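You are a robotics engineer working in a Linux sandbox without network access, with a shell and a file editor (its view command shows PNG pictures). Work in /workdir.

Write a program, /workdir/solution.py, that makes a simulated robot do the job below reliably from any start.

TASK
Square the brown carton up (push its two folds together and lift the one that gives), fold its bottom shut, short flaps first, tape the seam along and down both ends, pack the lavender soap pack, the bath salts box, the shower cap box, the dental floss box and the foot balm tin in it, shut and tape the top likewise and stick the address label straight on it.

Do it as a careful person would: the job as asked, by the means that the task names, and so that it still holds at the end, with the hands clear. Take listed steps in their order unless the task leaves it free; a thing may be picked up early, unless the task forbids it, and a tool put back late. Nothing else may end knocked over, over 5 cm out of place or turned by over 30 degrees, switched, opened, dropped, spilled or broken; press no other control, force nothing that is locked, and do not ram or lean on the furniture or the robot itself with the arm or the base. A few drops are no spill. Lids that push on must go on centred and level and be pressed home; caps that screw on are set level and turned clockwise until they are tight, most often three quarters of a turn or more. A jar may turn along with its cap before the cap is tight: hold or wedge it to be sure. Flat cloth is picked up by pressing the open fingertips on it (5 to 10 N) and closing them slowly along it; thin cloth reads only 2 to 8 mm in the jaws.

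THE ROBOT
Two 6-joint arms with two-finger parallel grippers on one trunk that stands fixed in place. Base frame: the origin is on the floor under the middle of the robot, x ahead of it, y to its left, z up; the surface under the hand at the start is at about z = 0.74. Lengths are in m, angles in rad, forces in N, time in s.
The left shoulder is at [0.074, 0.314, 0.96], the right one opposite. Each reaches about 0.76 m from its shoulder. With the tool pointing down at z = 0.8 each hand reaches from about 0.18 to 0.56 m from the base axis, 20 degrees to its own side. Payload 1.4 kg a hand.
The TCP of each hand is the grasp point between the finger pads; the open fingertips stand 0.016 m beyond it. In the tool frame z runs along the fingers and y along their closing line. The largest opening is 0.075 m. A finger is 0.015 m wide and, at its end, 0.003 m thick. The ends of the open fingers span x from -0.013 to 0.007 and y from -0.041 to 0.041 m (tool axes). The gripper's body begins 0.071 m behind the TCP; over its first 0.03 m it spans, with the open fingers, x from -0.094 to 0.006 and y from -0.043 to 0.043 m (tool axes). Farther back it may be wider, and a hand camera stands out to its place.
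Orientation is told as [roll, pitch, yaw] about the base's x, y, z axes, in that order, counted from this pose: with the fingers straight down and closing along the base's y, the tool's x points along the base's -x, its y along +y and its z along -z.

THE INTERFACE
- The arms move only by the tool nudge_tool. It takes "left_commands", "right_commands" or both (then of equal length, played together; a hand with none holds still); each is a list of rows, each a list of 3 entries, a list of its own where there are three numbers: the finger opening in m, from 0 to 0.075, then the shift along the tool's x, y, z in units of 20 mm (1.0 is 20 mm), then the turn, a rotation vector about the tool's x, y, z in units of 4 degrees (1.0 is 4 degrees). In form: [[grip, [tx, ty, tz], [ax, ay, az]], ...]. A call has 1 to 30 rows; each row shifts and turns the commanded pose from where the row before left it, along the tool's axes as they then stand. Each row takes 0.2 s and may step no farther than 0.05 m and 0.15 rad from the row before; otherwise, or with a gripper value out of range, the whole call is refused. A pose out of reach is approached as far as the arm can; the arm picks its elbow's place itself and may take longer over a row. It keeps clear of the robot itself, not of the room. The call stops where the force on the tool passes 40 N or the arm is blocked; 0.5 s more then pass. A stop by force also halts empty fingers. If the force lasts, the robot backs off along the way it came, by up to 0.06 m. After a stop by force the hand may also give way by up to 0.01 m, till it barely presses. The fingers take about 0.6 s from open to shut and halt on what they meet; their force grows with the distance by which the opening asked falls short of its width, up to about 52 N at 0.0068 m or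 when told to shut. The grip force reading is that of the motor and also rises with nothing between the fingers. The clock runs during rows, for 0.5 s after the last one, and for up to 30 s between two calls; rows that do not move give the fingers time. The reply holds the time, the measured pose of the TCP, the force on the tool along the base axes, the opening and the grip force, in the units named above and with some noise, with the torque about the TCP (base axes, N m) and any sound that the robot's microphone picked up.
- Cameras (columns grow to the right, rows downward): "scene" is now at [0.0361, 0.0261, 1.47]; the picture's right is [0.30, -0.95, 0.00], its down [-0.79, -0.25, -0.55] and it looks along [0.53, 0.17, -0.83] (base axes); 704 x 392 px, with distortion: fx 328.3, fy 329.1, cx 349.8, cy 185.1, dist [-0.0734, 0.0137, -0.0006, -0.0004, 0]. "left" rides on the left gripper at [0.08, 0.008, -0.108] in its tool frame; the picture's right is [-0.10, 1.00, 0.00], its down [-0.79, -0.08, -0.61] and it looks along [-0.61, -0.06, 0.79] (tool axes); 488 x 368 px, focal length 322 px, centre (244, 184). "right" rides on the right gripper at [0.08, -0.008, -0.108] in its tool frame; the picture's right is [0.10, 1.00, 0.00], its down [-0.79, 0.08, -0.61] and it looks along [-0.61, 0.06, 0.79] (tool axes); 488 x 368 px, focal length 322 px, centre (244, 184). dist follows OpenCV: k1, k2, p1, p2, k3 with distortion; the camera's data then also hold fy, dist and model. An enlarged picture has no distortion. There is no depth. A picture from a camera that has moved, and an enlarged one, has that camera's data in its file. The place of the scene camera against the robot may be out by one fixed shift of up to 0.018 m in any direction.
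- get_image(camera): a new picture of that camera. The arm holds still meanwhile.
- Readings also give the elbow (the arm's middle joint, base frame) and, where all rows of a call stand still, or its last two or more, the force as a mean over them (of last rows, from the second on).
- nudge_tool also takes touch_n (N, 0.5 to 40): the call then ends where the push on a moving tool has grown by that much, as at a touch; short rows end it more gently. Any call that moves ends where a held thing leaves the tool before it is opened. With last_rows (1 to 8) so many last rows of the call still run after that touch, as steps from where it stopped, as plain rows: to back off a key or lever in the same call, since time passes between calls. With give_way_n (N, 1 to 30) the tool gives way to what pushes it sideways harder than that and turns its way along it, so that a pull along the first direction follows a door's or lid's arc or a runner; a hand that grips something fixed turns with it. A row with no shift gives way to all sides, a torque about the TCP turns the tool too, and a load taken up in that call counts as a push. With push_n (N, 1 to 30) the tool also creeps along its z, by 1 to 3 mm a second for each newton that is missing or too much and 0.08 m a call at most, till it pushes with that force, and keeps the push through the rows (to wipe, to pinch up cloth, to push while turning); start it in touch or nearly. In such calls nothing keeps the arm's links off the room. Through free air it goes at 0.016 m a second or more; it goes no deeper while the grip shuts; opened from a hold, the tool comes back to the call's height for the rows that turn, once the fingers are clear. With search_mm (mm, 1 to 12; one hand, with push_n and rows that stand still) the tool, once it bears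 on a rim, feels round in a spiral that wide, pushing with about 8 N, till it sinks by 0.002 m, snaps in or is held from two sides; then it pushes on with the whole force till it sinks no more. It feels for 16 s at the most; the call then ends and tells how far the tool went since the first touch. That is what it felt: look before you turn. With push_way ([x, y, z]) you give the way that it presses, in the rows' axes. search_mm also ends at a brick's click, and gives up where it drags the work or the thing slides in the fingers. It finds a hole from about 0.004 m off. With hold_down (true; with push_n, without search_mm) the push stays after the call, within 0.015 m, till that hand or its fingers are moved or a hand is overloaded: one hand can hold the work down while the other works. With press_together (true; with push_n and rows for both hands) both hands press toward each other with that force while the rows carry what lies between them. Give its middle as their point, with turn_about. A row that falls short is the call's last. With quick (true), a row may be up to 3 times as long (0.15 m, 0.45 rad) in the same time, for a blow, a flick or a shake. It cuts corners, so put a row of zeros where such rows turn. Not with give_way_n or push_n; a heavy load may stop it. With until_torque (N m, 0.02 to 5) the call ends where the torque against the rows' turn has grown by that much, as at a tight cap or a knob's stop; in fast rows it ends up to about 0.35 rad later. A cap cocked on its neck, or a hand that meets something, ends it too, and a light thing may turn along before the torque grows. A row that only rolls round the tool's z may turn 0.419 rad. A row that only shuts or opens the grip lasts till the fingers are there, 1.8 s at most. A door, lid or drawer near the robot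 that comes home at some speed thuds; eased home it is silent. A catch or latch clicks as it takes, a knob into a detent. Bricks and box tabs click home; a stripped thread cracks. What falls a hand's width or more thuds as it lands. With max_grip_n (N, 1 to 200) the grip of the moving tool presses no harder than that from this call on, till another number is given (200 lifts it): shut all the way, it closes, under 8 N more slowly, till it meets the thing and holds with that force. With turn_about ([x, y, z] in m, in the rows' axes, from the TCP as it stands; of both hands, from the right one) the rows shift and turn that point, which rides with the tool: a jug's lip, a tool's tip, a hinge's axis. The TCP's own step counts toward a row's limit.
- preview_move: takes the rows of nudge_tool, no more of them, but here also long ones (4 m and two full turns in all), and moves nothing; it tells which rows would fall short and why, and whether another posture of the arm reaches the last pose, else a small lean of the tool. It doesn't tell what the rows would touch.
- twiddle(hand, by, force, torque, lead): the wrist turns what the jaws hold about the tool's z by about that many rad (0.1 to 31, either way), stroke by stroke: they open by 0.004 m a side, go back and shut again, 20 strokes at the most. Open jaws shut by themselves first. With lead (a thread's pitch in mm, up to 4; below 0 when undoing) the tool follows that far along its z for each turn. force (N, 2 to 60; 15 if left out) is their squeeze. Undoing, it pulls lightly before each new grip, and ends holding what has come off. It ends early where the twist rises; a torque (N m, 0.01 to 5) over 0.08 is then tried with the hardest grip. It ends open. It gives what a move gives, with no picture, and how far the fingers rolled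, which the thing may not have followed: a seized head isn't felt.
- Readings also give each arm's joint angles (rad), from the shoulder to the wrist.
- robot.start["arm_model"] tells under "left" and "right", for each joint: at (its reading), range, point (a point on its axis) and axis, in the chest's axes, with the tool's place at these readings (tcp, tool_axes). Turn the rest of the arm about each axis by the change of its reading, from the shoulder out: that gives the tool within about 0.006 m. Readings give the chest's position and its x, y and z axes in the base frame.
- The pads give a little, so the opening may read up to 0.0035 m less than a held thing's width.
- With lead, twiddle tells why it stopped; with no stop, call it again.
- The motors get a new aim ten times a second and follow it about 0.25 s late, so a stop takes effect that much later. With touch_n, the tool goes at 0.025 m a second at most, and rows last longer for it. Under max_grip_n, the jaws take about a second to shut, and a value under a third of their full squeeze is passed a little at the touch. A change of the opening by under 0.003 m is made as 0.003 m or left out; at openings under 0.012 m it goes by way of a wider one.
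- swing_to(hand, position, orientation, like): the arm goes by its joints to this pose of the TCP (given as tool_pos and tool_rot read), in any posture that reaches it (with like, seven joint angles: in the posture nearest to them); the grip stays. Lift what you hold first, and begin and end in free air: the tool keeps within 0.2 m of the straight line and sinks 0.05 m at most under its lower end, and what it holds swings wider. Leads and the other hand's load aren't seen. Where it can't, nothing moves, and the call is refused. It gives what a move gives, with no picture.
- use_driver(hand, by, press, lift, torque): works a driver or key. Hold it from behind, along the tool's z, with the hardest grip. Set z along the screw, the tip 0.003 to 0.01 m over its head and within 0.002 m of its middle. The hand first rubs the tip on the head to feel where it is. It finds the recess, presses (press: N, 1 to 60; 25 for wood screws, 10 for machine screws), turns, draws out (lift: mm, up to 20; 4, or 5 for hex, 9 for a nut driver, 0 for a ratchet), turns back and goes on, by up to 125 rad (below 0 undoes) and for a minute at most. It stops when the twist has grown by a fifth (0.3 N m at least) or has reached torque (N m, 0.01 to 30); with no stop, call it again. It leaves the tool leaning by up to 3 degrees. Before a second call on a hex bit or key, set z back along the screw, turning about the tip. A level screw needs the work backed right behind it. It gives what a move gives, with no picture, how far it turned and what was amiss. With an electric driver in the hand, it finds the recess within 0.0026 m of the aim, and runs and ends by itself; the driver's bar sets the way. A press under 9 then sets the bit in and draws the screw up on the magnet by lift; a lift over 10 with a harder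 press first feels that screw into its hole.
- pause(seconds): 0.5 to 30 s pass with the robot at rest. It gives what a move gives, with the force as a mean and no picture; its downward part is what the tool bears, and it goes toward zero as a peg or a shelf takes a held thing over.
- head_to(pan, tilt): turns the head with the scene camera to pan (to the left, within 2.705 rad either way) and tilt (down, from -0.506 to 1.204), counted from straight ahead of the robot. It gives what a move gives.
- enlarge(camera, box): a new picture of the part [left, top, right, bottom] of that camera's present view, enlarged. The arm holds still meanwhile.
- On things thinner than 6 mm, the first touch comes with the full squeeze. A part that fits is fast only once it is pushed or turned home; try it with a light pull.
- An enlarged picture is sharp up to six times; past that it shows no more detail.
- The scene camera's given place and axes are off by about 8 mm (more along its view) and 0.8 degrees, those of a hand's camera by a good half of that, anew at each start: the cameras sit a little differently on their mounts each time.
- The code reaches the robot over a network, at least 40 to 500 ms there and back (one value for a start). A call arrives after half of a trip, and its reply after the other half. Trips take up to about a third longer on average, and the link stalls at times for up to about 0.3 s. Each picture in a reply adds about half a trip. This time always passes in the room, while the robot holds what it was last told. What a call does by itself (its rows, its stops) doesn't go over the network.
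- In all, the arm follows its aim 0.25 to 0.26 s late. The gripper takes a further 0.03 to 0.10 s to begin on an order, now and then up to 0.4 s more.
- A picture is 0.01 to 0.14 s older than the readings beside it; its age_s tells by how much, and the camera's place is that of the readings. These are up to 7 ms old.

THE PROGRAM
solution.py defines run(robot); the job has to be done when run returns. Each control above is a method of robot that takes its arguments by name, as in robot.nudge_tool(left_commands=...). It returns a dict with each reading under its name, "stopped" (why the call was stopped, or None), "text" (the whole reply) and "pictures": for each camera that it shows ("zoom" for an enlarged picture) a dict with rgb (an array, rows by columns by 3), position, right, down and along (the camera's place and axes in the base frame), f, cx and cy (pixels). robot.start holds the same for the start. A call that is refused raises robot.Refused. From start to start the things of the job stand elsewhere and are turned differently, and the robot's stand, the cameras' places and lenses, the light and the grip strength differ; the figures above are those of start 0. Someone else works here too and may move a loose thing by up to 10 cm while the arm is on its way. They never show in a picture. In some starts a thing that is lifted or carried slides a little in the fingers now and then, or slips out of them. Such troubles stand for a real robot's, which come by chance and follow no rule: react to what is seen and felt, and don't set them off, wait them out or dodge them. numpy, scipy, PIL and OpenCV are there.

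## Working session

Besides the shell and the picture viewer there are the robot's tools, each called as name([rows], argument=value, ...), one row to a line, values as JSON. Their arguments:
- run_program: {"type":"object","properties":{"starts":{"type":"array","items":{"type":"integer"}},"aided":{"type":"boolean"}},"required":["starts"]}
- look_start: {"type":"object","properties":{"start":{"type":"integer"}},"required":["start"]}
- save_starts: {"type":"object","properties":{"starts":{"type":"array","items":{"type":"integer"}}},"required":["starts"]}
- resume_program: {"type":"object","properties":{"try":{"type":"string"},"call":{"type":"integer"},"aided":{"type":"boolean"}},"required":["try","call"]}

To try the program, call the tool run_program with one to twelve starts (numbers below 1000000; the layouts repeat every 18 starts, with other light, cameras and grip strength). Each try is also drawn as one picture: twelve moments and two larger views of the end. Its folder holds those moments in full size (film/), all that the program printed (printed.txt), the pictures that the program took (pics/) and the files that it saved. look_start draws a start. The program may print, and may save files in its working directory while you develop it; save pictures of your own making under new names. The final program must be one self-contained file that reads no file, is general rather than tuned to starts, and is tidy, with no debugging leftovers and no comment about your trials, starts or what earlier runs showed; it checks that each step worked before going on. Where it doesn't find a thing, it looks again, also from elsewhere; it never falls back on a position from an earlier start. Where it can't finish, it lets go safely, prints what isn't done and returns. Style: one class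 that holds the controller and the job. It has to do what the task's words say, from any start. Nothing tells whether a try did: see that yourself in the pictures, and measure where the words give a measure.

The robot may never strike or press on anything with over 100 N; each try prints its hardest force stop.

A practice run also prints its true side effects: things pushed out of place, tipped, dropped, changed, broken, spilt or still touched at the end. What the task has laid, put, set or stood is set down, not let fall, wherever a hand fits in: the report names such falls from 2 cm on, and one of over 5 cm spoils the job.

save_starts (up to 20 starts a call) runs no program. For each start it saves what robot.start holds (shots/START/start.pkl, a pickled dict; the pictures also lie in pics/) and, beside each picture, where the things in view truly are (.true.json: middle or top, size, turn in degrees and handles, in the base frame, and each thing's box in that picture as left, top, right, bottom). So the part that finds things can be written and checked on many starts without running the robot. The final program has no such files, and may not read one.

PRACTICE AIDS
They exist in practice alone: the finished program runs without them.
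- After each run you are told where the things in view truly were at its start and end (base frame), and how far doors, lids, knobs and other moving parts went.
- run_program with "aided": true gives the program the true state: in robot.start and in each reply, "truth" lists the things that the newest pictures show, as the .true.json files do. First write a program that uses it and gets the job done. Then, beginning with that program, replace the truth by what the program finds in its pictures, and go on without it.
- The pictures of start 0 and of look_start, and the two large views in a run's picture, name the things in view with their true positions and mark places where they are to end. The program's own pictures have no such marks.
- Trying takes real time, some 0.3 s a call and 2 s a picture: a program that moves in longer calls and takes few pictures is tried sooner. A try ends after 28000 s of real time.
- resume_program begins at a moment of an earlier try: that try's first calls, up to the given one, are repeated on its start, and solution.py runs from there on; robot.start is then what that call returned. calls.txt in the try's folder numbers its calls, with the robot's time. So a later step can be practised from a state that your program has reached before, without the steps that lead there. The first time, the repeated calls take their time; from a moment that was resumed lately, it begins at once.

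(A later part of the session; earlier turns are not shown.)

```bash
cd /workdir && cat src/e_move.py
```

```text
    # ---------------------------------------------------------------- moving the carton between both hands

    def is_shut(self):
        return self.flaps[UPPER, ::2].min() > 75

    def hull(self):
        """The block that holds the carton, in the carton's frame."""
        corners = corners_of(carton_panels(self.shear, self.flaps))
        return block(corners.min(0), corners.max(0))

    def standing_room(self, cartons, more=()):
        """The room that the standing carton and its upper flaps have at some poses."""
        middle, half = block((-0.114, -0.079, -0.126), (0.114, 0.079, 0.05))
        flaps = corners_of(placed(cartons, carton_panels(self.shear, self.flaps)[4:8]))
        return np.minimum(self.berth(cartons @ middle, half, more), self.free_space(flaps) - 0.01)

    def best_place(self, rating, ranges, enough, period):
        """The x, y and yaw at which the carton stands best for a step, as near as can be to where it is."""
        near, now = self.carton, yaw_of(self.carton)

        def anywhere(x, y, yaw, *choice):
            carton = flat_pose(x, y, yaw, near[2, 3])
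            away = np.hypot(x - near[0, 3], y - near[1, 3]) + 0.002 * np.abs(yaw - now)
            room = self.standing_room(carton, placed(self.homes['gun'], GUN_BLOCKS))
            return np.minimum(rating(carton, *choice), room) - 0.005 * away[:, 0]

        places = [(0.28, 0.52), (-0.28, 0.15), (now - period / 2, now + period / 2)]
        spot, rate = self.search(anywhere, places + ranges, enough)
        print('!there', np.round(spot, 3), r1([rate]))
        return spot[:3], rate

    def arrange(self, rating, ranges, enough, period=180):
        """The best numbers for a step, as rating(carton, *numbers) judges. Where need be, the carton is moved first."""
        for attempt in range(5):
            choice, rate = self.search(lambda *choice: rating(self.carton, *choice), ranges, enough)
            print('!here', np.round(choice, 3), r1([rate]))
            if rate >= enough or self.is_shut() and not self.packed:
                self.demand(rate, 'work on the carton')
                return choice
            spot, better = self.best_place(rating, ranges, enough, period)
            if rate >= max(better - 0.001 - 0.002 * attempt, enough - 0.012):
                return choice
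            if self.is_shut():
                self.slide(spot, period, 2 * HINGE[0] + CARD, (0.095, 0.055))
                self.look_over()
            else:
                self.drag(*spot, period)
        raise Trouble('there is no place on the table where the arms can work on the carton')

    def flap_hold(self, wall, along, side, skew):
        return flap_frame(self.shear, wall, self.flaps[UPPER, wall]) @ flap_grip(along, GRIP_DEPTH, side, skew)

    def glance(self, hand):
        """Lines a hand up with the carton by a picture of its own. The correction lasts till the hand travels on."""
        picture, spread = self.hand_picture(hand), np.r_[POSTURE_ERRORS, np.where(self.flaps[UPPER] < 75, 2, 0.01)]

        def flaps(x):
            return self.flaps + [x[6:], [0] * 4]

        def camera(picture, x):
            return self.camera_of(picture, {hand: self.errors[hand] + np.r_[x[:6], np.zeros(6)]})

        first = np.r_[self.rough_errors([picture], POSTURE_ERRORS), np.zeros(4)]
        x, (share,) = self.fit_outline([picture], lambda x: placed(self.carton, carton_panels(self.shear, flaps(x))),
                                       np.zeros(10), spread, (14, 10, 6, 4, 3), camera, first)
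        print('!glance', hand, r1((apply(forward(hand, self.aim[hand] + x[:6]), Z * .04) - apply(self.aimed(hand), Z * .04)) @ self.aimed(hand)[:3, :3]), r1(x[6:], 1), r1([np.linalg.norm(x / spread) / 10, share], 100))
        if share < 0.4:
            self.confirm()
            return
        self.flaps = flaps(x)
        self.read_flaps({**picture, 'pose': camera(picture, x)}, 12)
        self.trim(hand, self.trims[hand] + x[:6])

    def flap_opening(self):
        """How wide the fingers open to take a long flap. Two that are bent in leave little room between them."""
        return 0.04 if self.flaps[UPPER, ::2].sum() < 70 else 0.024

    def flap_room(self, wall, along, side, skew):
        """How far the open hand stays from the carton on its way to a grip on a flap."""
        balls = hand_balls(self.flap_opening())
        centres = apply(self.flap_hold(wall, along, side, skew) @ off_flap(skew, vec(0, 0.017, 0.034, 0.05)),
                        balls[:, :3])
        return np.min([(block_distance(panel, centres) - balls[:, 3]).min((-1, -2))
                       for panel in carton_panels(self.shear, self.flaps)[:8]], 0)

    def take_flap(self, hand, hold, skew=0):
        """Grips a flap at a hold that is given in the carton's frame."""
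        self.travel(hand, self.carton @ hold @ off_flap(skew), self.flap_opening())
        self.glance(hand)
        self.follow(hand, self.carton @ hold @ off_flap(skew, vec(0.047, 0.043, 0.037, 0.029, 0.019, 0.008, 0)))
        self.grip(hand, 0, max_grip_n=200)
        self.check_flap(hand)

    def has_flap(self, hand):
        self.rep('flap',0)
        return 0.001 < self.state[hand + '_grip_width'] < 0.008

    def check_flap(self, hand):
        if not self.has_flap(hand):
            raise Trouble('the flap is not between the fingers')

    def leave_flap(self, hand, skew=0, distance=0.048):
        self.grip(hand, 0.024)
        self.move(hand, self.aimed(hand) @ off_flap(skew, distance), 0.012)

    def dragging_rates(self, cartons, most):
        """The room that each grip for dragging has on a way of the carton, given the most that it can have."""
        panels, rates = carton_panels(self.shear, self.flaps)[:8], np.where(most > -0.006, 0.0, -1)
        for (hand, wall), row in zip(DRAGGERS, rates):
            poses, some = cartons @ self.flap_hold(wall, *DRAG_GRIPS.T[..., None]), row == 0
            row[some] = np.minimum(inverse(hand, poses[some])[1].min(-1), 0)
            if (some := row == 0).any():
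                others = placed(cartons, panels[4:4 + wall] + panels[5 + wall:])
                row[some] = np.minimum(self.rate(hand, poses[some], (), opening=0.004, other=False, more=others),
                                       self.rate(hand, poses[some, -1:] @ off_flap(DRAG_GRIPS[some, 2:]), (),
                                                 opening=0.036, other=False))
        return np.minimum(np.minimum(rates, 0.008) - 0.003 * np.abs(DRAG_GRIPS[:, 0]), most)

    def plan_dragging(self, x, y, yaw, period):
        """The first leg and its grip, on the shortest way over some random stops to near a place and turn."""
        height = self.carton[2, 3]
        scatter = np.linspace(0, (0.03, 0.04, 12), 60) * self.random.normal(size=(60, 3))
        goals = vec(x, y, yaw + period * np.arange(60)) + scatter
        stops = np.vstack([goals, self.random.uniform((0.3, -0.28, 0), (0.54, 0.15, 360), (900, 3))])
        stops = stops[self.standing_room(flat_pose(*stops.T[..., None], height)) > -0.004][:260]
        stops = np.vstack([(*self.carton[:2, 3], yaw_of(self.carton)), stops])
        most = np.array([self.flap_room(wall, *DRAG_GRIPS.T[..., None]) + 0.002 for _, wall in DRAGGERS])
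        rates = np.array([self.dragging_rates(flat_pose(*stop, height)[None], most) for stop in stops], np.float32)
        rooms = np.array([np.minimum(one, rates).max((1, 2)) for one in rates])
        legs, grips = wrap(stops - stops[:, None]), {}
        misses = np.hypot(*(stops[:, :2] - (x, y)).T) + 0.002 * np.abs(wrap(stops[:, 2] - yaw, period))

        def way(a, b, count):
            return flat_pose(*(stops[a] + np.linspace(0, legs[a, b], count)).T, height)

        for _ in range(400):
            costs = 1 + np.linalg.norm(legs * (2, 2, 0.002), axis=2) + 300 * np.maximum(0.006 - rooms, 0)
            totals, before = dijkstra(costs, indices=0, return_predecessors=True)
            path = [1 + (totals + 40 * misses)[1:].argmin()]
            while path[0]:
                path.insert(0, before[path[0]])
            unchecked = [leg for leg in zip(path, path[1:]) if leg not in grips]
            if not unchecked:
                break
            for a, b in unchecked:
                cartons = way(a, b, 8)[1:]
                grips[a, b] = self.dragging_rates(cartons, np.minimum(rates[a], rates[b]))
                rooms[a, b] = min(grips[a, b].max(), self.standing_room(cartons) + 0.008)
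        self.demand(rooms[0, path[1]], 'move the carton')
        dragger, grip = divmod(grips[0, path[1]].argmax(), len(DRAG_GRIPS))
        print('!drag', _, r1(rooms[path[:-1], path[1:]]), *DRAGGERS[dragger], np.round(DRAG_GRIPS[grip], 2), *[r1(stops[k] * (1, 1, .001)) for k in path[1:]], r1([misses[path[-1]]]))
        return way(0, path[1], max(14, int(abs(legs[0, path[1], 2]) / 5))), *DRAGGERS[dragger], DRAG_GRIPS[grip]

    def drag(self, *goal):
        """Takes the carton by a long flap and slides it toward a place and turn."""
        cartons, hand, wall, grip = self.plan_dragging(*goal)
        hold = self.flap_hold(wall, *grip)
        self.park(OTHER[hand])
        self.take_flap(hand, hold, grip[2])
        cartons = pose(np.linspace(place(self.carton - cartons[0]), 0, len(cartons))) @ cartons
        self.follow(hand, raised(cartons, 0.005) @ hold, push=0.5 * self.weight * Z)
        self.carton = cartons[-1]
        self.move(hand, raised(self.carton, -0.001) @ hold)
        self.leave_flap(hand, grip[2])
        self.look_over()

    def berth(self, T, half, more=()):
        """The room of a block on its way (..., poses, 4, 4), less a margin: to the things and the table's edge."""
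        points = rim_of(T, half)
        small = corners_of([part for name in THINGS for part in self.room.get(name, ())] + list(more))
        gap = np.minimum(self.free_space(points), block_distance((T, half), small).min((-1, -2)))
        return np.minimum(gap - 0.012, self.on_table(points).min((-1, -2)) + 0.01)

    def tipped(self, start, way, counts, end_x, end_y, turn):
        """The carton's poses through a quarter turn about its short axis, close over the table."""
        (middle, half), x, y = self.hull(), start[..., 0, 3], start[..., 1, 3]
        keys = [(x, y, 0, 0, 0)] * 2 + [((x + end_x) / 2, (y + end_y) / 2, turn / 2, 45, 0.012),
                                        (end_x, end_y, turn, 90, 0)]
        x, y, yaw, roll, lift = glide(keys, counts)
        carton = flat_pose(x, y, yaw) @ pose(R=start[..., :3, :3]) @ spun(Y, way * roll)
        return raised(carton, TABLE + lift - corners_of([(carton @ middle, half)])[..., 2].min(-1))

    def tipping_rate(self, hand, hold, cartons, skew=0, other=False):
        """The room for a hand that tips the carton. Where given, the other hand's joints count at the start."""
        (middle, half), poses = self.hull(), cartons @ hold
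        ends = poses[:, ::4] @ off_flap(skew)
        rooms = [self.rate(hand, poses, (), opening=0.004, other=False, more=placed(cartons, carton_panels(90.0)[:4])),
                 self.rate(hand, ends, (), opening=0.036, other=False),
                 self.berth(cartons[:, 1:] @ middle, half) - 0.005]
        if other is not False:
            rooms.append(self.rate(hand, joined(poses[:, :1], poses[:, :1], ends[:, :1]), (), opening=0.036,
                                   other=other))
        return np.min(rooms, 0)

    def upright_rate(self, hand, wall, start, way, mate, along, side, skew, *end):
        """How well a hand takes the carton, which stands on its end, over from its mate's pose and tips it upright."""
        cartons, mates = self.tipped(start, way, (1, 2, 2), *end), mate @ moved(0, 0, vec(0, -0.06, 0))
        room = self.tipping_rate(hand, self.flap_hold(wall, along, side, skew), cartons, skew,
                                 inverse(OTHER[hand], mates)[0])
        room = np.minimum(room, self.flap_room(wall, along, side, skew) + 0.004)
        return np.minimum(room, 0.012) + 0.1 * self.packing_rate(cartons[:, -1:])

    def tip_over(self, hand, hold, way, end):
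        """Turns the carton, which a hand holds by a flap, through a quarter turn and sets it down."""
        cartons = self.tipped(self.carton, way, (1, 9, 9), *end)
        self.stands = [cartons[-1], self.carton]
        self.load[hand] = np.r_[self.weight * 0.7 * Z, place(inv(hold))]
        self.follow(hand, raised(cartons, 0.003) @ hold)
        self.load[hand], self.carton = None, cartons[-1]
        self.move(hand, raised(self.carton, -0.001) @ hold, 0.002)
        self.check_flap(hand)

    def press_on(self, hand, hold):
        self.move(hand, hold, 0.008)
        self.follow(hand, [hold] * 3, push=np.outer(vec(0.3, 0.7, 1), -HOLD_DOWN * Z))

    def ease_off(self, hand):
        """Ends a push and draws the fingers off along their own length, so that the card does not come along."""
        hold = self.aimed(hand)
        self.follow(hand, [hold, hold] + list(hold @ moved(0, 0, vec(-0.005, -0.011, -0.018))) + [lifted(hold)])

    def hold_down(self, hand, mates, push):
        """Presses a hand on the taped top, clear of the other hand's poses and ready to bear that hand's push."""
        top = self.carton @ spun(X, 180) @ moved(0, 0, HINGE[0] + CARD / 2)
        mate, near = inverse(OTHER[hand], mates)[0], apply(inv(top), place(mates[-1]))
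        mate[1] += bend_for(OTHER[hand], mate[1], push)

        def rating(x, y, azimuth, tilt, spin):
            hold = pressing(top, x, y, azimuth, tilt, spin)
            room = self.rate(hand, joined(hold, hold, lifted(hold)), push=-HOLD_DOWN * Z - push, opening=HOLD_OPENING,
                             other=mate, more=self.panels()[:4])
            away = 0.02 * np.abs(x - near[0] / 2) + 0.1 * np.abs(y - 0.7 * near[1])
            return np.minimum(room, 0.015) - (5e-5 * tilt + 0.06 * edgewise(hold) + away)[:, 0]

        choice, rate = self.search(rating, [(-0.08, 0.08), (-0.055, 0.055), (-180, 180), (0, 55), (-180, 180)], 0.005)
        print('!hold', np.round(choice, 2), r1([rate]))
        self.demand(rate + 0.01, 'hold the carton down')
        self.travel(hand, lifted(pressing(top, *choice)), HOLD_OPENING)
        self.press_on(hand, pressing(top, *choice))

    def corner_rate(self, hand, carton, wall, end):
        """The room for a hand that comes to the end of a lower long flap. The carton's z points down."""
        poses = carton @ moved(end * (1 - wall) * vec(0, 0.045), 0, 0) @ corner_grip(wall, end, 0.03, 50)
        return self.rate(hand, poses, ('table',), other=False, more=[(PLATE[0], PLATE[1] + 0.006)])

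    def plan_turning(self):
        """The hand, the wall, the corner and the numbers with which the carton is best stood on an end wall."""
        def best(hand, wall, end, next_wall):
            def rating(height, tilt, *choice):
                hold, way = corner_grip(wall, end, height, tilt), end * (1 - wall)
                cartons = self.tipped(self.carton, way, (1, 2, 2), *choice[:3])
                entry = self.carton @ moved(0.045 * way, 0, 0) @ hold
                return np.min([self.tipping_rate(hand, hold, cartons) + 0.004,
                               self.rate(hand, entry, other=False, more=[(PLATE[0], PLATE[1] + 0.006)]),
                               self.upright_rate(OTHER[hand], next_wall, cartons[:, -1:], way, cartons[:, -1:] @ hold,
                                                 *choice[3:])], 0)

            choice, rate = self.search(rating, [(0.022, 0.033), (46, 58)] + TIPPING_RANGES[3:] + TIPPING_RANGES, 0.004)
            return rate, hand, wall, end, choice

        options = [best(hand, wall, end, next_wall) for hand in HANDS for wall in (FRONT, BACK) for end in (-1, 1)
                   if self.corner_rate(hand, self.carton, wall, end) > -0.015
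                   for next_wall in (FRONT, BACK)]
        return max(options, key=lambda option: option[0], default=[-1, 'left', 0, 0, 0])

    def shove(self, goal):
        """Pushes the carton, which stands on its open flaps, by a long wall so that it slides and swings to a goal."""
        (middle, half), foot = self.hull(), flat_pose(*self.carton[:2, 3], yaw_of(self.carton), self.carton[2, 3])

        def way(count, side, along, distance, *lean):
            steps = np.linspace(-0.25, 1.25, count)
            slid = -np.sign(side) * distance * steps.clip(0, 1) / (1 + (along / SWING) ** 2)
            feet = foot @ flat_pose(0, slid, slid * along / SWING ** 2 / DEG, 0)
            across = np.sign(side) * (WIDTH / 2 + CARD + 0.1 * np.abs(steps - steps.clip(0, 1)))
            return feet @ inv(foot) @ self.carton, feet @ moved(along, across, -0.025) @ leaning(*lean)

        def rating(hand, *choice):
            cartons, poses = way(7, *choice)
            room = np.minimum(self.berth(cartons @ middle, half) + 0.008,
                              self.rate(hand, poses, opening=0, other=False, more=[(cartons @ middle, half)]))
            return np.minimum(room, 0.006) - 0.05 * apart(cartons[:, -1], goal)

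        ranges = [(-1, 1), (-0.095, 0.095), (0, 0.1), (-180, 180), (20, 80), (-180, 180)]
        hand, choice, rate = max(((hand, *self.search(partial(rating, hand), ranges, 0.005)) for hand in HANDS),
                                 key=lambda option: option[2])
        print('!shove', hand, np.round(choice, 3), r1([rate]))
        self.demand(rate, 'push the carton back')
        cartons, poses = way(30, *choice)
        self.travel(hand, poses[0], 0)
        self.follow(hand, poses)
        self.carton = cartons[-1]
        self.look_over(2, 0)

    def stand_on_end(self):
        """One hand holds the carton down; the other grips a lower long flap's end, tips the carton and keeps hold."""
        rate, hand, wall, end, choice = self.plan_turning()
        if rate < -0.004 and self.turnable is not None:
            self.shove(self.turnable)
            rate, hand, wall, end, choice = self.plan_turning()
        print('!end', r1([rate]), hand, wall, end, np.round(choice, 2))
        self.demand(rate, 'turn the carton over')
        hold, mate = corner_grip(wall, end, *choice[:2]), OTHER[hand]
        outward, across = (self.carton @ wall_frame(90.0, wall))[:3, :2].T * end
        push, drift = -(3.5 + self.failures % 3) * outward, np.zeros(3)

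        def entry(gaps):
            return pose(np.outer(gaps, outward) + drift) @ self.carton @ hold

        self.travel(hand, entry(0.045)[0], 0.046)
        self.hold_down(mate, entry([0.045, 0, 0]), push)
        self.glance(hand)
        # The inner finger bends the short flap out of its way, and is steered so as not to slide off it.
        for gaps in np.split(np.linspace(0.044, 0, 15), 5) + [np.zeros(2)]:
            pushes = np.outer(np.clip(1 - gaps / 0.025, 0, 1), push)
            self.play({hand: self.steps(hand, entry(gaps), push=pushes),
                       mate: self.steps(mate, [self.aimed(mate)] * len(gaps), push=-pushes - HOLD_DOWN * Z)})
            drift += 0.6 * across * (across @ place(self.carton @ hold - self.tool(hand)))
            self.rep('in',0)
        self.follow(hand, [self.aimed(hand)] * 2, 0, push=push, max_grip_n=200)
        self.play({hand: self.steps(hand, [self.carton @ hold]),
                   mate: self.steps(mate, [self.aimed(mate)], push=-HOLD_DOWN * Z)})
        if not self.has_flap(hand):
            self.follow(hand, entry(np.linspace(0, 0.045, 8)), 0.012)
        self.ease_off(mate)
        self.park(mate)
        self.check_flap(hand)
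        self.tip_over(hand, hold, end * (1 - wall), choice[2:5])
        return hand

    def stand_upright(self, holder):
        """Takes the carton, which stands on its end, over from the hand that may still hold it, and tips it upright."""
        way = np.sign(self.carton[2, 0])

        def best(hand, wall):
            rating = partial(self.upright_rate, hand, wall, self.carton, way, self.aimed(OTHER[hand]))
            choice, rate = self.search(rating, TIPPING_RANGES, 0.004)
            return rate, hand, wall, choice

        for attempt in range(4):
            self.survey([self.scene_picture(place(self.carton), 0.24)], (0.012, 0.012, 0), (1, 1, 5), 0,
                        [[3, 8] * 2, [0] * 4], (30, 20, 12, 6, 3, 3))
            options = [best(hand, wall) for hand in HANDS if hand != holder for wall in (FRONT, BACK)]
            rate, hand, wall, choice = max(options, key=lambda option: option[0])
            print('!upright', r1([rate]), hand, wall, np.round(choice, 2))
            hold = self.flap_hold(wall, *choice[:3])
            with suppress(Trouble):
                self.take_flap(hand, hold, choice[2])
                break
            print('?handover')
            self.leave_flap(hand, choice[2])
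            self.park(hand)
        if holder:
            self.leave_flap(holder, 0, 0.07)
            self.park(holder)
        self.check_flap(hand)
        self.tip_over(hand, hold, way, choice[3:])
        self.leave_flap(hand, choice[2])

    def change_ends(self):
        self.carton, self.shear, self.flaps = self.carton @ spun(Y, 180), 90.0, np.array([[0.0] * 4, [90.0] * 4])

    def can_turn(self):
        """Tells whether the carton could be turned over from where it stands, once its bottom is shut."""
        present = self.carton, self.shear, self.flaps
        self.change_ends()
        rate = self.plan_turning()[0]
        print('!canturn', r1([rate]))
        self.carton, self.shear, self.flaps = present
        self.turnable = self.carton if rate > 0.001 else None
        return rate > 0.001

    def turn_over(self):
        """Turns the carton onto its taped bottom in two quarter turns, from however it stands by now."""
        if self.is_shut():
            self.change_ends()
        for self.carton in self.stands:
            with suppress(Trouble):
                self.look_over(2, 0)
                break
        holder = self.stand_on_end() if self.carton[2, 2] < -0.5 else None
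        if self.carton[2, 2] < 0.5:
            self.stand_upright(holder)
        self.carton = flat_pose(*self.carton[:2, 3], yaw_of(self.carton), TABLE + HINGE[0] + CARD / 2)
        self.look_over(5)
```

```bash
cd /workdir && cat src/f_tape.py
```

```text
    # ---------------------------------------------------------------- carrying things

    def take(self, hand, name, grasp, opening):
        """Comes down on a thing that lies on the table, grips it and lifts it."""
        self.travel(hand, lifted(self.things[name] @ grasp, HOVER), opening)
        if not self.still_there(name, hand):
            raise Trouble(f'the {name} has been moved')
        goal = self.things[name] @ grasp
        self.follow(hand, lifted(goal, HOVER * vec(1, 0.8, 0.6, 0.4, 0.22, 0.1, 0.03, 0)))
        self.grip(hand, 0, max_grip_n=GOODS_GRIP if name in GOODS else 200)
        self.carried[hand] = name, grasp, max(self.state[hand + '_grip_width'], 0.017)
        self.check_grip(hand)
        self.homes.setdefault(name, self.things[name])
        del self.room[name]
        self.held[hand] = balls_of(grasp, self.sizes.get(name))
        self.load[hand] = np.r_[Z, 0, 0, 0] if name in GOODS else np.r_[3.4 * Z, apply(inv(grasp), (0.02, 0, 0.028))]
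        self.move(hand, raised(goal, 0.08), 0.015)
        self.check_grip(hand)

    def holding(self, hand):
        name, _, width = self.carried[hand]
        least, most = (width - 0.012, 0.072) if name in GOODS else (width - 0.002, 0.026)
        return least < self.state[hand + '_grip_width'] < most

    def check_grip(self, hand):
        if not self.holding(hand):
            raise Trouble(f'the {self.carried[hand][0]} is not between the fingers')

    def release(self, hand, opening):
        self.grip(hand, opening)
        self.carried[hand] = self.held[hand] = self.load[hand] = None

    def lay(self, hand, spot):
        """Sets what the hand carries down on the table."""
        name, grasp, _ = self.carried[hand]
        self.travel(hand, raised(spot @ grasp, 0.05))
        self.move(hand, raised(spot @ grasp, 0.002), 0.01)
        self.load[hand] = None
        self.move(hand, spot @ grasp)
        self.check_grip(hand)
        self.release(hand, min(self.state[hand + '_grip_width'] + 0.038, OPEN))
        self.put(name, spot)
        self.move(hand, raised(spot @ grasp, 0.08))

    # ---------------------------------------------------------------- the tape gun

    def carrying_rate(self, spot, along, tilt):
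        ways = joined(*(around(T @ carrying(along, tilt)) for T in (self.things['gun'], spot)))
        room = self.rate('right', ways, ('tips', 'gun'), opening=0.06, other=False)
        return np.minimum(room, 0.018) - (0.1 * np.abs(along + 0.062) + 1e-4 * np.abs(tilt - 20))[:, 0]

    def move_gun(self, spot):
        """Takes the gun to another place on the table and makes sure that it lies there."""
        choice, rate = self.search(lambda *choice: self.carrying_rate(spot, *choice), CARRYING_RANGES)
        print('!carry', np.round(choice, 3), r1([rate]))
        self.take('right', 'gun', carrying(*choice), 0.06)
        self.lay('right', spot)
        self.park('right')
        change = inv(spot) @ self.find('gun')
        if np.linalg.norm(place(change)) > 0.025 or abs(yaw_of(change)) > 12:
            raise Trouble('the tape gun does not lie where it should')

    def taking_rate(self, spot):
        return self.rate('right', around(spot @ TAPING), ('tips', 'gun'), opening=0.06, other=False)

    def turning_place(self):
        """A free place where the gun can be laid down with the one grasp and taken with the other."""
        carton, = placed(self.carton, [self.hull()])

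        def rating(x, y, yaw, *choice):
            spot = flat_pose(x, y, yaw)
            points = apply(spot, GUN_BALLS[:, :3])
            gaps = np.min([self.free_space(points, ('gun',)), self.on_table(points).min((-1, -2)),
                           block_distance(carton, points).min((-1, -2))], 0)
            room = np.minimum(self.taking_rate(spot), gaps - 0.02)
            return np.minimum(room, 0.018) + self.carrying_rate(spot, *choice) - 0.05 * points[..., 1].max((-1, -2))

        choice, rate = self.search(rating, [(0.25, 0.65), (-0.7, -0.25), (-130, 130)] + CARRYING_RANGES, 0.05)
        print('!park', np.round(choice, 3), r1([rate]))
        return flat_pose(*choice[:3])

    def taping_poses(self, carton, press_x, press_tilt, hold_x, azimuth, tilt, spin):
        """The seam, and where the left hand first presses the flaps shut and later holds the carton down."""
        seam = seam_of(carton)
        return seam, pressing(seam, press_x, 0, 0, press_tilt), pressing(seam, hold_x, 0.052, azimuth, tilt, spin)

    def taping_rate(self, shunned, carton, first, second, change_x, third, fourth, last, *left):
        seam, press, hold = self.taping_poses(carton, *left)
        box = [block((-0.1135, -0.0785, -0.2), (0.1135, 0.0785, 0), seam)]
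        keys = [(0.15, -TAIL, first), (0.15, -TAIL, first), (ROLLED, 0.02, first), (0.105, 0.012, second),
                (change_x, 0.012, third), (-0.08, 0.012, fourth), (-0.1135, 0.012, fourth),
                (-ROLLED, -LAST_TAIL, last), (-ROLLED - 0.015, -LAST_TAIL, CUTTING)]
        gun = gun_at(seam, *glide(keys, (1, 1, 1, 2, 2, 1, 1, 2))) @ TAPING
        presses, holds = raised(press, vec(0, 0.08)), joined(hold, lifted(hold))
        options = dict(ignore=('gun',), opening=HANDLE_WIDTH, held=balls_of(TAPING))
        holding = inverse('left', holds)[0]
        room = np.min([self.rate('left', joined(presses, holds), ('tips', 'gun'), -SHUTTING * Z, opening=0.05,
                                 other=False, more=box),
                       self.rate('right', gun[:, :5], other=inverse('left', press)[0], **options),
                       self.rate('right', gun[:, 4:5], other=holding[:, 1:], **options),
                       self.rate('right', gun[:, 4:], other=holding[:, :1], **options),
                       self.rate('right', gun[:, 7:9], push=roller_push(seam, vec(-2, ALONG_WALL), vec(-ALONG_TOP, -2)),
                                 other=False, **options)], 0)
        arm, radii = arm_balls('left', holding[:, :1], 0)
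        handle = apply(gun[:, 5:] @ inv(TAPING), GUN_BALLS[:1, :3])
        gaps = ball_gap(arm[..., 3:12, :], radii[3:12], handle, GUN_BALLS[:1, 3])
        room = np.minimum(room, gaps.min(-1) - HANDLE_ROOM)
        along = vec(0, -6, -3, 0, 0, 0, 0, -2, 6, 6, 0)
        pushes = roller_push(seam, along, vec(0, 0, -6, -8, -8, -8, -8, -8, -2, 0, 0))
        for left_pose, force, part in ((press, SHUTTING, slice(5)), (hold, HOLD_DOWN, slice(4, None))):
            gap = commanded_gap(left_pose, counter_push(seam, along[part], force), gun[:, part], pushes[..., part, :])
            room = np.minimum(room, gap - 0.018)
        if not self.packed:
            corners = [self.corner_rate('right', carton @ spun(Y, 180), wall, end) for wall in (FRONT, BACK)
                       for end in (-1, 1)]
            room = np.minimum(room, np.max(corners, 0) + 0.004)
        askew = np.maximum(np.abs(wrap(yaw_of(carton) + 47, 180)) - 18, 0)
        awkward = 0.2 * np.maximum(0.43 - carton[..., 0, 3], 0) + 5e-4 * askew + 0.06 * edgewise(hold)
        for other in shunned:
            awkward = awkward + 0.2 * np.maximum(0.1 - apart(carton, other, 0.005), 0)
        if not self.packed:
            # Held down at a corner, the empty carton swings round when the roller pushes.
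            awkward = awkward + 0.08 * np.maximum(-0.045 - left[2], 0)
        return np.minimum(room, 0.016) - (awkward + 3e-5 * (left[1] + left[4] + np.abs(first - 92))
                                          + 1e-5 * (np.abs(first - second) + np.abs(second - third)))[:, 0]

    def roller(self, seam):
        return apply(inv(seam) @ self.tool('right') @ inv(TAPING), ROLLER)

    def roll(self, seam, point, pitch, push, steered):
        """Takes the roller on to a point in the seam's frame with a push, which the left hand helps the carton to bear.

        The roller is steered across the seam and in the given further ways.
        """
        start, goal = self.rolling[:7], np.r_[point, push, pitch]
        stages = int(np.ceil(max(*np.abs(goal - start) / np.r_[[0.012] * 3, [1.5] * 3, 7], 1)))
        gains = 0.4 * Y + 0.6 * np.abs(steered)
        for stage in range(1, stages + 1):
            miss = np.clip(self.rolling[:3] - self.roller(seam), -0.012, 0.012)
            trim = self.rolling[7:] * np.where(gains + (np.abs(push) < 2), 1, 0.75) + gains * miss
            aim = np.r_[start + (goal - start) * stage / stages, np.clip(trim, -TRIMS, TRIMS)]
            values, self.rolling = np.linspace(self.rolling, aim, 4)[1:], aim
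            poses = gun_at(seam @ pose(values[:, :3] + values[:, 7:]), 0, 0, values[:, 6]) @ TAPING
            steps = {'right': self.steps('right', poses, 0, roller_push(seam, values[:, 3], values[:, 5]))}
            if self.bearing:
                steps['left'] = self.steps('left', [self.aimed('left')] * 3,
                                           push=counter_push(seam, values[:, 3], self.bearing))
            self.play(steps)
            self.sounds += [(sound, *self.roller(seam)[::2])
                            for sound in ('rip', 'snap') if sound in self.state['text']]
            self.rollrep(seam)

    def roller_offset(self, seam):
        """How far the roller lies beside the seam. The left hand's camera sees both between its fingers."""
        picture, shares = self.hand_picture('left'), np.linspace(0, 1, 40) ** 1.5
        _, saturation, brightness = colours(picture['rgb'])

        def pixels(near, far):
            return project(picture, apply(seam, vec(-0.08 + 0.19 * shares, near + (far - near) * shares, 0)))

        def darkness(*ends):
            left, middle, right = (sample(brightness, pixels(*ends) + (gap, 0)) for gap in (-4, 0, 4))
            return np.clip(np.minimum(left, right) - middle, 0, 0.25).mean(-1)

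        grid = np.meshgrid(np.arange(-0.008, 0.008, 0.0005), np.arange(-0.02, 0.02, 0.0005))
        nears, fars = (part.reshape(-1, 1) for part in grid)
        best = darkness(nears, fars).argmax()
        card = np.median([sample(saturation, pixels(nears[best, None], fars[best]) + (gap, 0)) for gap in (-8, 8)])
        across = np.arange(-0.07, 0.04, 0.001)
        band = project(picture, apply(seam, vec(0.138, fars[best] + across, np.linspace(0.002, 0.016, 10)[:, None])))
        edges = np.correlate((sample(saturation, band) > 1.6 * card).mean(0), np.repeat([-1, 1], 10) / 10, 'same')
        offset = across[10 + edges[10:-10].argmax()] + TAPE_WIDTH / 2
        print('!offset', r1([offset, nears[best, 0], fars[best, 0]]), r1([darkness(nears[best, None], fars[best])[0], edges[10:-10].max()], 100))
        return offset if darkness(nears[best, None], fars[best]) > 0.05 and edges[10:-10].max() > 0.25 else 0.0

    def line_up(self, seam, pitch):
        """Brings the roller to the seam's far end. Gives the line that the hand follows to keep it on the seam."""
        self.travel('right', gun_at(seam, 0.15, 0, pitch) @ TAPING)
        self.rolling, self.sounds, shift = np.r_[0.15, 0, 0, 0, 0, 0, pitch, 0, 0, 0], [], 0.0
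        for _ in range(3):
            self.check_grip('right')
            self.roll(seam, (0.15, -shift, 0), pitch, 0 * X, X + Z)
            error = self.roller_offset(seam) - self.roller(seam)[1]
            change, shift = error - shift, error
            if abs(shift) > 0.018 + 0.005 * self.failures:
                raise Trouble('the tape gun has shifted in the fingers')
            if abs(change) < 0.006:
                break
        self.rolling[1] += shift
        return seam @ moved(0, -shift, 0)

    def steer_from(self, point):
        """Takes a point as the one to which the roller is steered, without changing the command."""
        self.rolling[7:] += self.rolling[:3] - point
        self.rolling[:3] = point

    def roll_up(self, seam, pitch):
        """Rolls gently up the end wall till the roller sinks in at its edge, and lifts it over lest it jump."""
        level = self.roller(seam)[0]
        for _ in range(16):
            x, _, z = self.roller(seam)
            if x < level - 0.003:
                self.steer_from(vec(x, 0, z))
                break
            self.roll(seam, self.rolling[:3] + 0.003 * Z, pitch, -GENTLY * X, Z)
        else:
            raise Trouble('the tape gun does not get up the wall')
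        if x > level - 0.018:
            self.rolling[7] = 0
            self.roll(seam, (x, 0, z), pitch, 0 * X, Z)
            for x in (x, level - 0.019, level - 0.019):
                self.roll(seam, (x, 0, z + 0.008), pitch, 0 * X, X + Z)
        self.roll(seam, (x, 0, ROLLER_RADIUS), pitch, -ALONG_TOP * Z, X)

    def roll_down(self, seam, pitch):
        """Rolls gently along the top till the roller has dropped round its end."""
        level = self.roller(seam)[2]
        for _ in range(20):
            _, aside, sunk = level * Z - self.roller(seam)
            if abs(aside) > 0.013:
                break
            if sunk > 0.018:
                return self.steer_from(vec(-ROLLED, 0, level - sunk))
            step = -0.004 * X if sunk < 0.005 else vec(-0.002, 0, -0.003)
            self.roll(seam, self.rolling[:3] + step, pitch, 1.2 * X * (sunk > 0.011) - GENTLY * Z, X * (sunk < 0.005))
        raise Trouble('the tape gun does not get round the corner')

    def flap_left_open(self):
        """Tells whether the left hand's camera sees card where a long flap would be if it stood upright."""
        picture = self.hand_picture('left')
        beside = picture['clear'] * (cv2.dilate(silhouette(picture, self.panels()), np.ones((31, 31))) == 0)
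        areas = [beside * (silhouette(picture, [flap]) > 0) for flap in placed(self.carton, carton_panels(90.0)[4:8:2])]
        print('!open', [(int(area.sum()), round(100 * (picture['card'] * area).sum() / (area.sum() + 500))) for area in areas])
        return any((picture['card'] * area).sum() > 0.27 * (area.sum() + 500) for area in areas)

    def press_shut(self, left):
        """Presses both long flaps down, each with one fingertip of the left hand, and keeps them so."""
        for _ in range(3):
            self.travel('left', raised(self.taping_poses(self.carton, *left)[1], 0.08), OPEN)
            self.glance('left')
            press, rest = self.taping_poses(self.carton, *left)[1], self.flaps[UPPER, ::2].copy()
            if rest.min() < LEAST_CREASE:
                break
            hover = pose(0.048 * Z - self.carton[:3, 1] * FLAP / 2 * np.diff(np.sin(rest * DEG))) @ press
            self.move('left', hover, 0.01)
            self.play({'left': [self.steps('left', [between(hover, press, k)], OPEN - 0.041 * k,
                                           -Z * min(SHUTTING, 2 + 26 * k))[0] for k in np.linspace(0, 1, 14)]})
            self.flaps[UPPER, ::2] = 90
            share, = self.survey([self.scene_picture(place(self.carton), 0.22)], (0.008, 0.008, 0), (0, 0, 3))
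            self.rep('shut',0)
            shut = (share > 0.7 and self.state['left_grip_width'] < 0.0365
                    and (rest.min() > 48 or not self.flap_left_open()))
            self.flaps[UPPER, ::2] = rest.clip(52)
            if shut:
                return
            print('?press', share)
            self.follow('left', raised(self.aimed('left'), np.linspace(0, 0.09, 12)))
            self.look_over(8)
        raise Trouble('the long flaps do not go down together')

    def tape(self):
        """Shuts the long flaps and runs one strip of tape up the one end, along the seam and down the other."""
        for wall in (FRONT, BACK):
            if self.flaps[UPPER, wall] < LEAST_CREASE + 2:
                self.crease(wall)
        if self.taking_rate(self.things['gun']) < 0:
            self.move_gun(self.turning_place())
        shunned = []
        while True:
            choice = self.arrange(partial(self.taping_rate, shunned), TAPING_RANGES, 0.005)
            if self.packed or len(shunned) > 2 or self.can_turn():
                break
            shunned.append(self.carton)
        first, second, change_x, third, fourth, last, *left = choice
        self.park('left')
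        self.take('right', 'gun', TAPING, 0.06)
        self.press_shut(left)
        seam, _, hold = self.taping_poses(self.carton, *left)
        seam = self.line_up(seam, first)
        try:
            self.bearing = SHUTTING
            self.run_tape(seam, hold, second, change_x, third, fourth, last)
        finally:
            self.lift_gun(seam)
            self.bearing = 0
        self.ease_off('left')
        self.park('left')
        self.lay('right', self.things['gun'])
        self.look_over()
        if not (self.is_shut() and self.taped()):
            raise Trouble('the tape does not cover the seam')

    def taped(self):
        """Tells whether the tape was heard to run unbroken, and the whole seam is deeper in colour than bare card."""
        seam = seam_of(self.carton)
        picture = self.scene_picture(place(seam), 0.16)
        points = vec(np.linspace(-0.1, 0.1, 21)[:, None], vec(-0.01, 0.01, -0.05, 0.05), 0)
        saturation = sample(colours(picture['rgb'])[1], project(picture, apply(seam, points)))
        print('!taped', r1(saturation[:, :2].min(1) / np.median(saturation[:, 2:]), 10))
        print('!tail', r1(sample(colours(picture['rgb'])[1], project(picture, apply(seam, vec(-.1135, vec(0, .05), -np.arange(.01, .08, .01)[:, None])))).T / np.median(saturation[:, 2:]), 10))
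        tails = {np.sign(x) for sound, x, z in self.sounds if sound == 'rip' and z < -0.03}
        return ((saturation[:, :2] > 1.3 * np.median(saturation[:, 2:])).all() and len(tails) == 2
                and not any(sound == 'snap' and z > -0.03 for sound, x, z in self.sounds))

    def run_tape(self, seam, hold, second, change_x, third, fourth, last):
        first, top, end = self.rolling[6], ROLLER_RADIUS * Z, vec(-ROLLED, 0, -LAST_TAIL)
        self.roll(seam, (0.145, 0, -TAIL), first, 0 * X, X + Z)
        self.roll(seam, (ROLLED + 0.002, 0, -TAIL), first, 0 * X, X + Z)
        self.roll(seam, (ROLLED, 0, -TAIL), first, -ALONG_WALL * X, Z)
        self.roll(seam, (ROLLED, 0, -0.018), first, -ALONG_WALL * X, Z)
        if not self.sounds:
            raise Trouble('the tape does not take on the wall')
        self.roll(seam, (ROLLED, 0, -0.012), first, -GENTLY * X, Z)
        self.roll_up(seam, first)
        self.roll(seam, top + 0.08 * X, second, -ALONG_TOP * Z, X)
        self.roll(seam, top + change_x * X, third, -ALONG_TOP * Z, X)
        self.flaps[UPPER, ::2], self.bearing = 90, 0
        self.ease_off('left')
        self.travel('left', lifted(hold), HOLD_OPENING)
        self.press_on('left', hold)
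        self.bearing = HOLD_DOWN
        self.rep('hold',0)
        self.roll(seam, top - 0.08 * X, fourth, -ALONG_TOP * Z, X)
        self.roll(seam, top - 0.094 * X, fourth, -GENTLY * Z, X)
        self.roll_down(seam, fourth)
        self.roll(seam, self.rolling[:3] - 0.012 * Z, fourth, ALONG_WALL * X, Z)
        self.roll(seam, end, last, ALONG_WALL * X, Z)
        for pitch in np.arange(last + 6, CUTTING, 5):
            self.roll(seam, end, pitch, ALONG_WALL * X, Z)
            if 'snap' in self.state['text']:
                break
        self.rep('cut',0)

    def lift_gun(self, seam):
        """Takes the roller off the carton, from wherever it has got to."""
        if not self.holding('right'):
            return
        (x, _, z), pitch = self.rolling[:3], self.rolling[6]
        self.roll(seam, (x, 0, z), pitch, 0 * X, Z)
        self.roll(seam, (x + 0.024 * np.sign(x), 0, z) if z < 0.008 else (x, 0, z + 0.02), pitch, 0 * X, Z)
        self.move('right', raised(self.aimed('right'), min(0.05 - z, 0.1)), 0.012)
```

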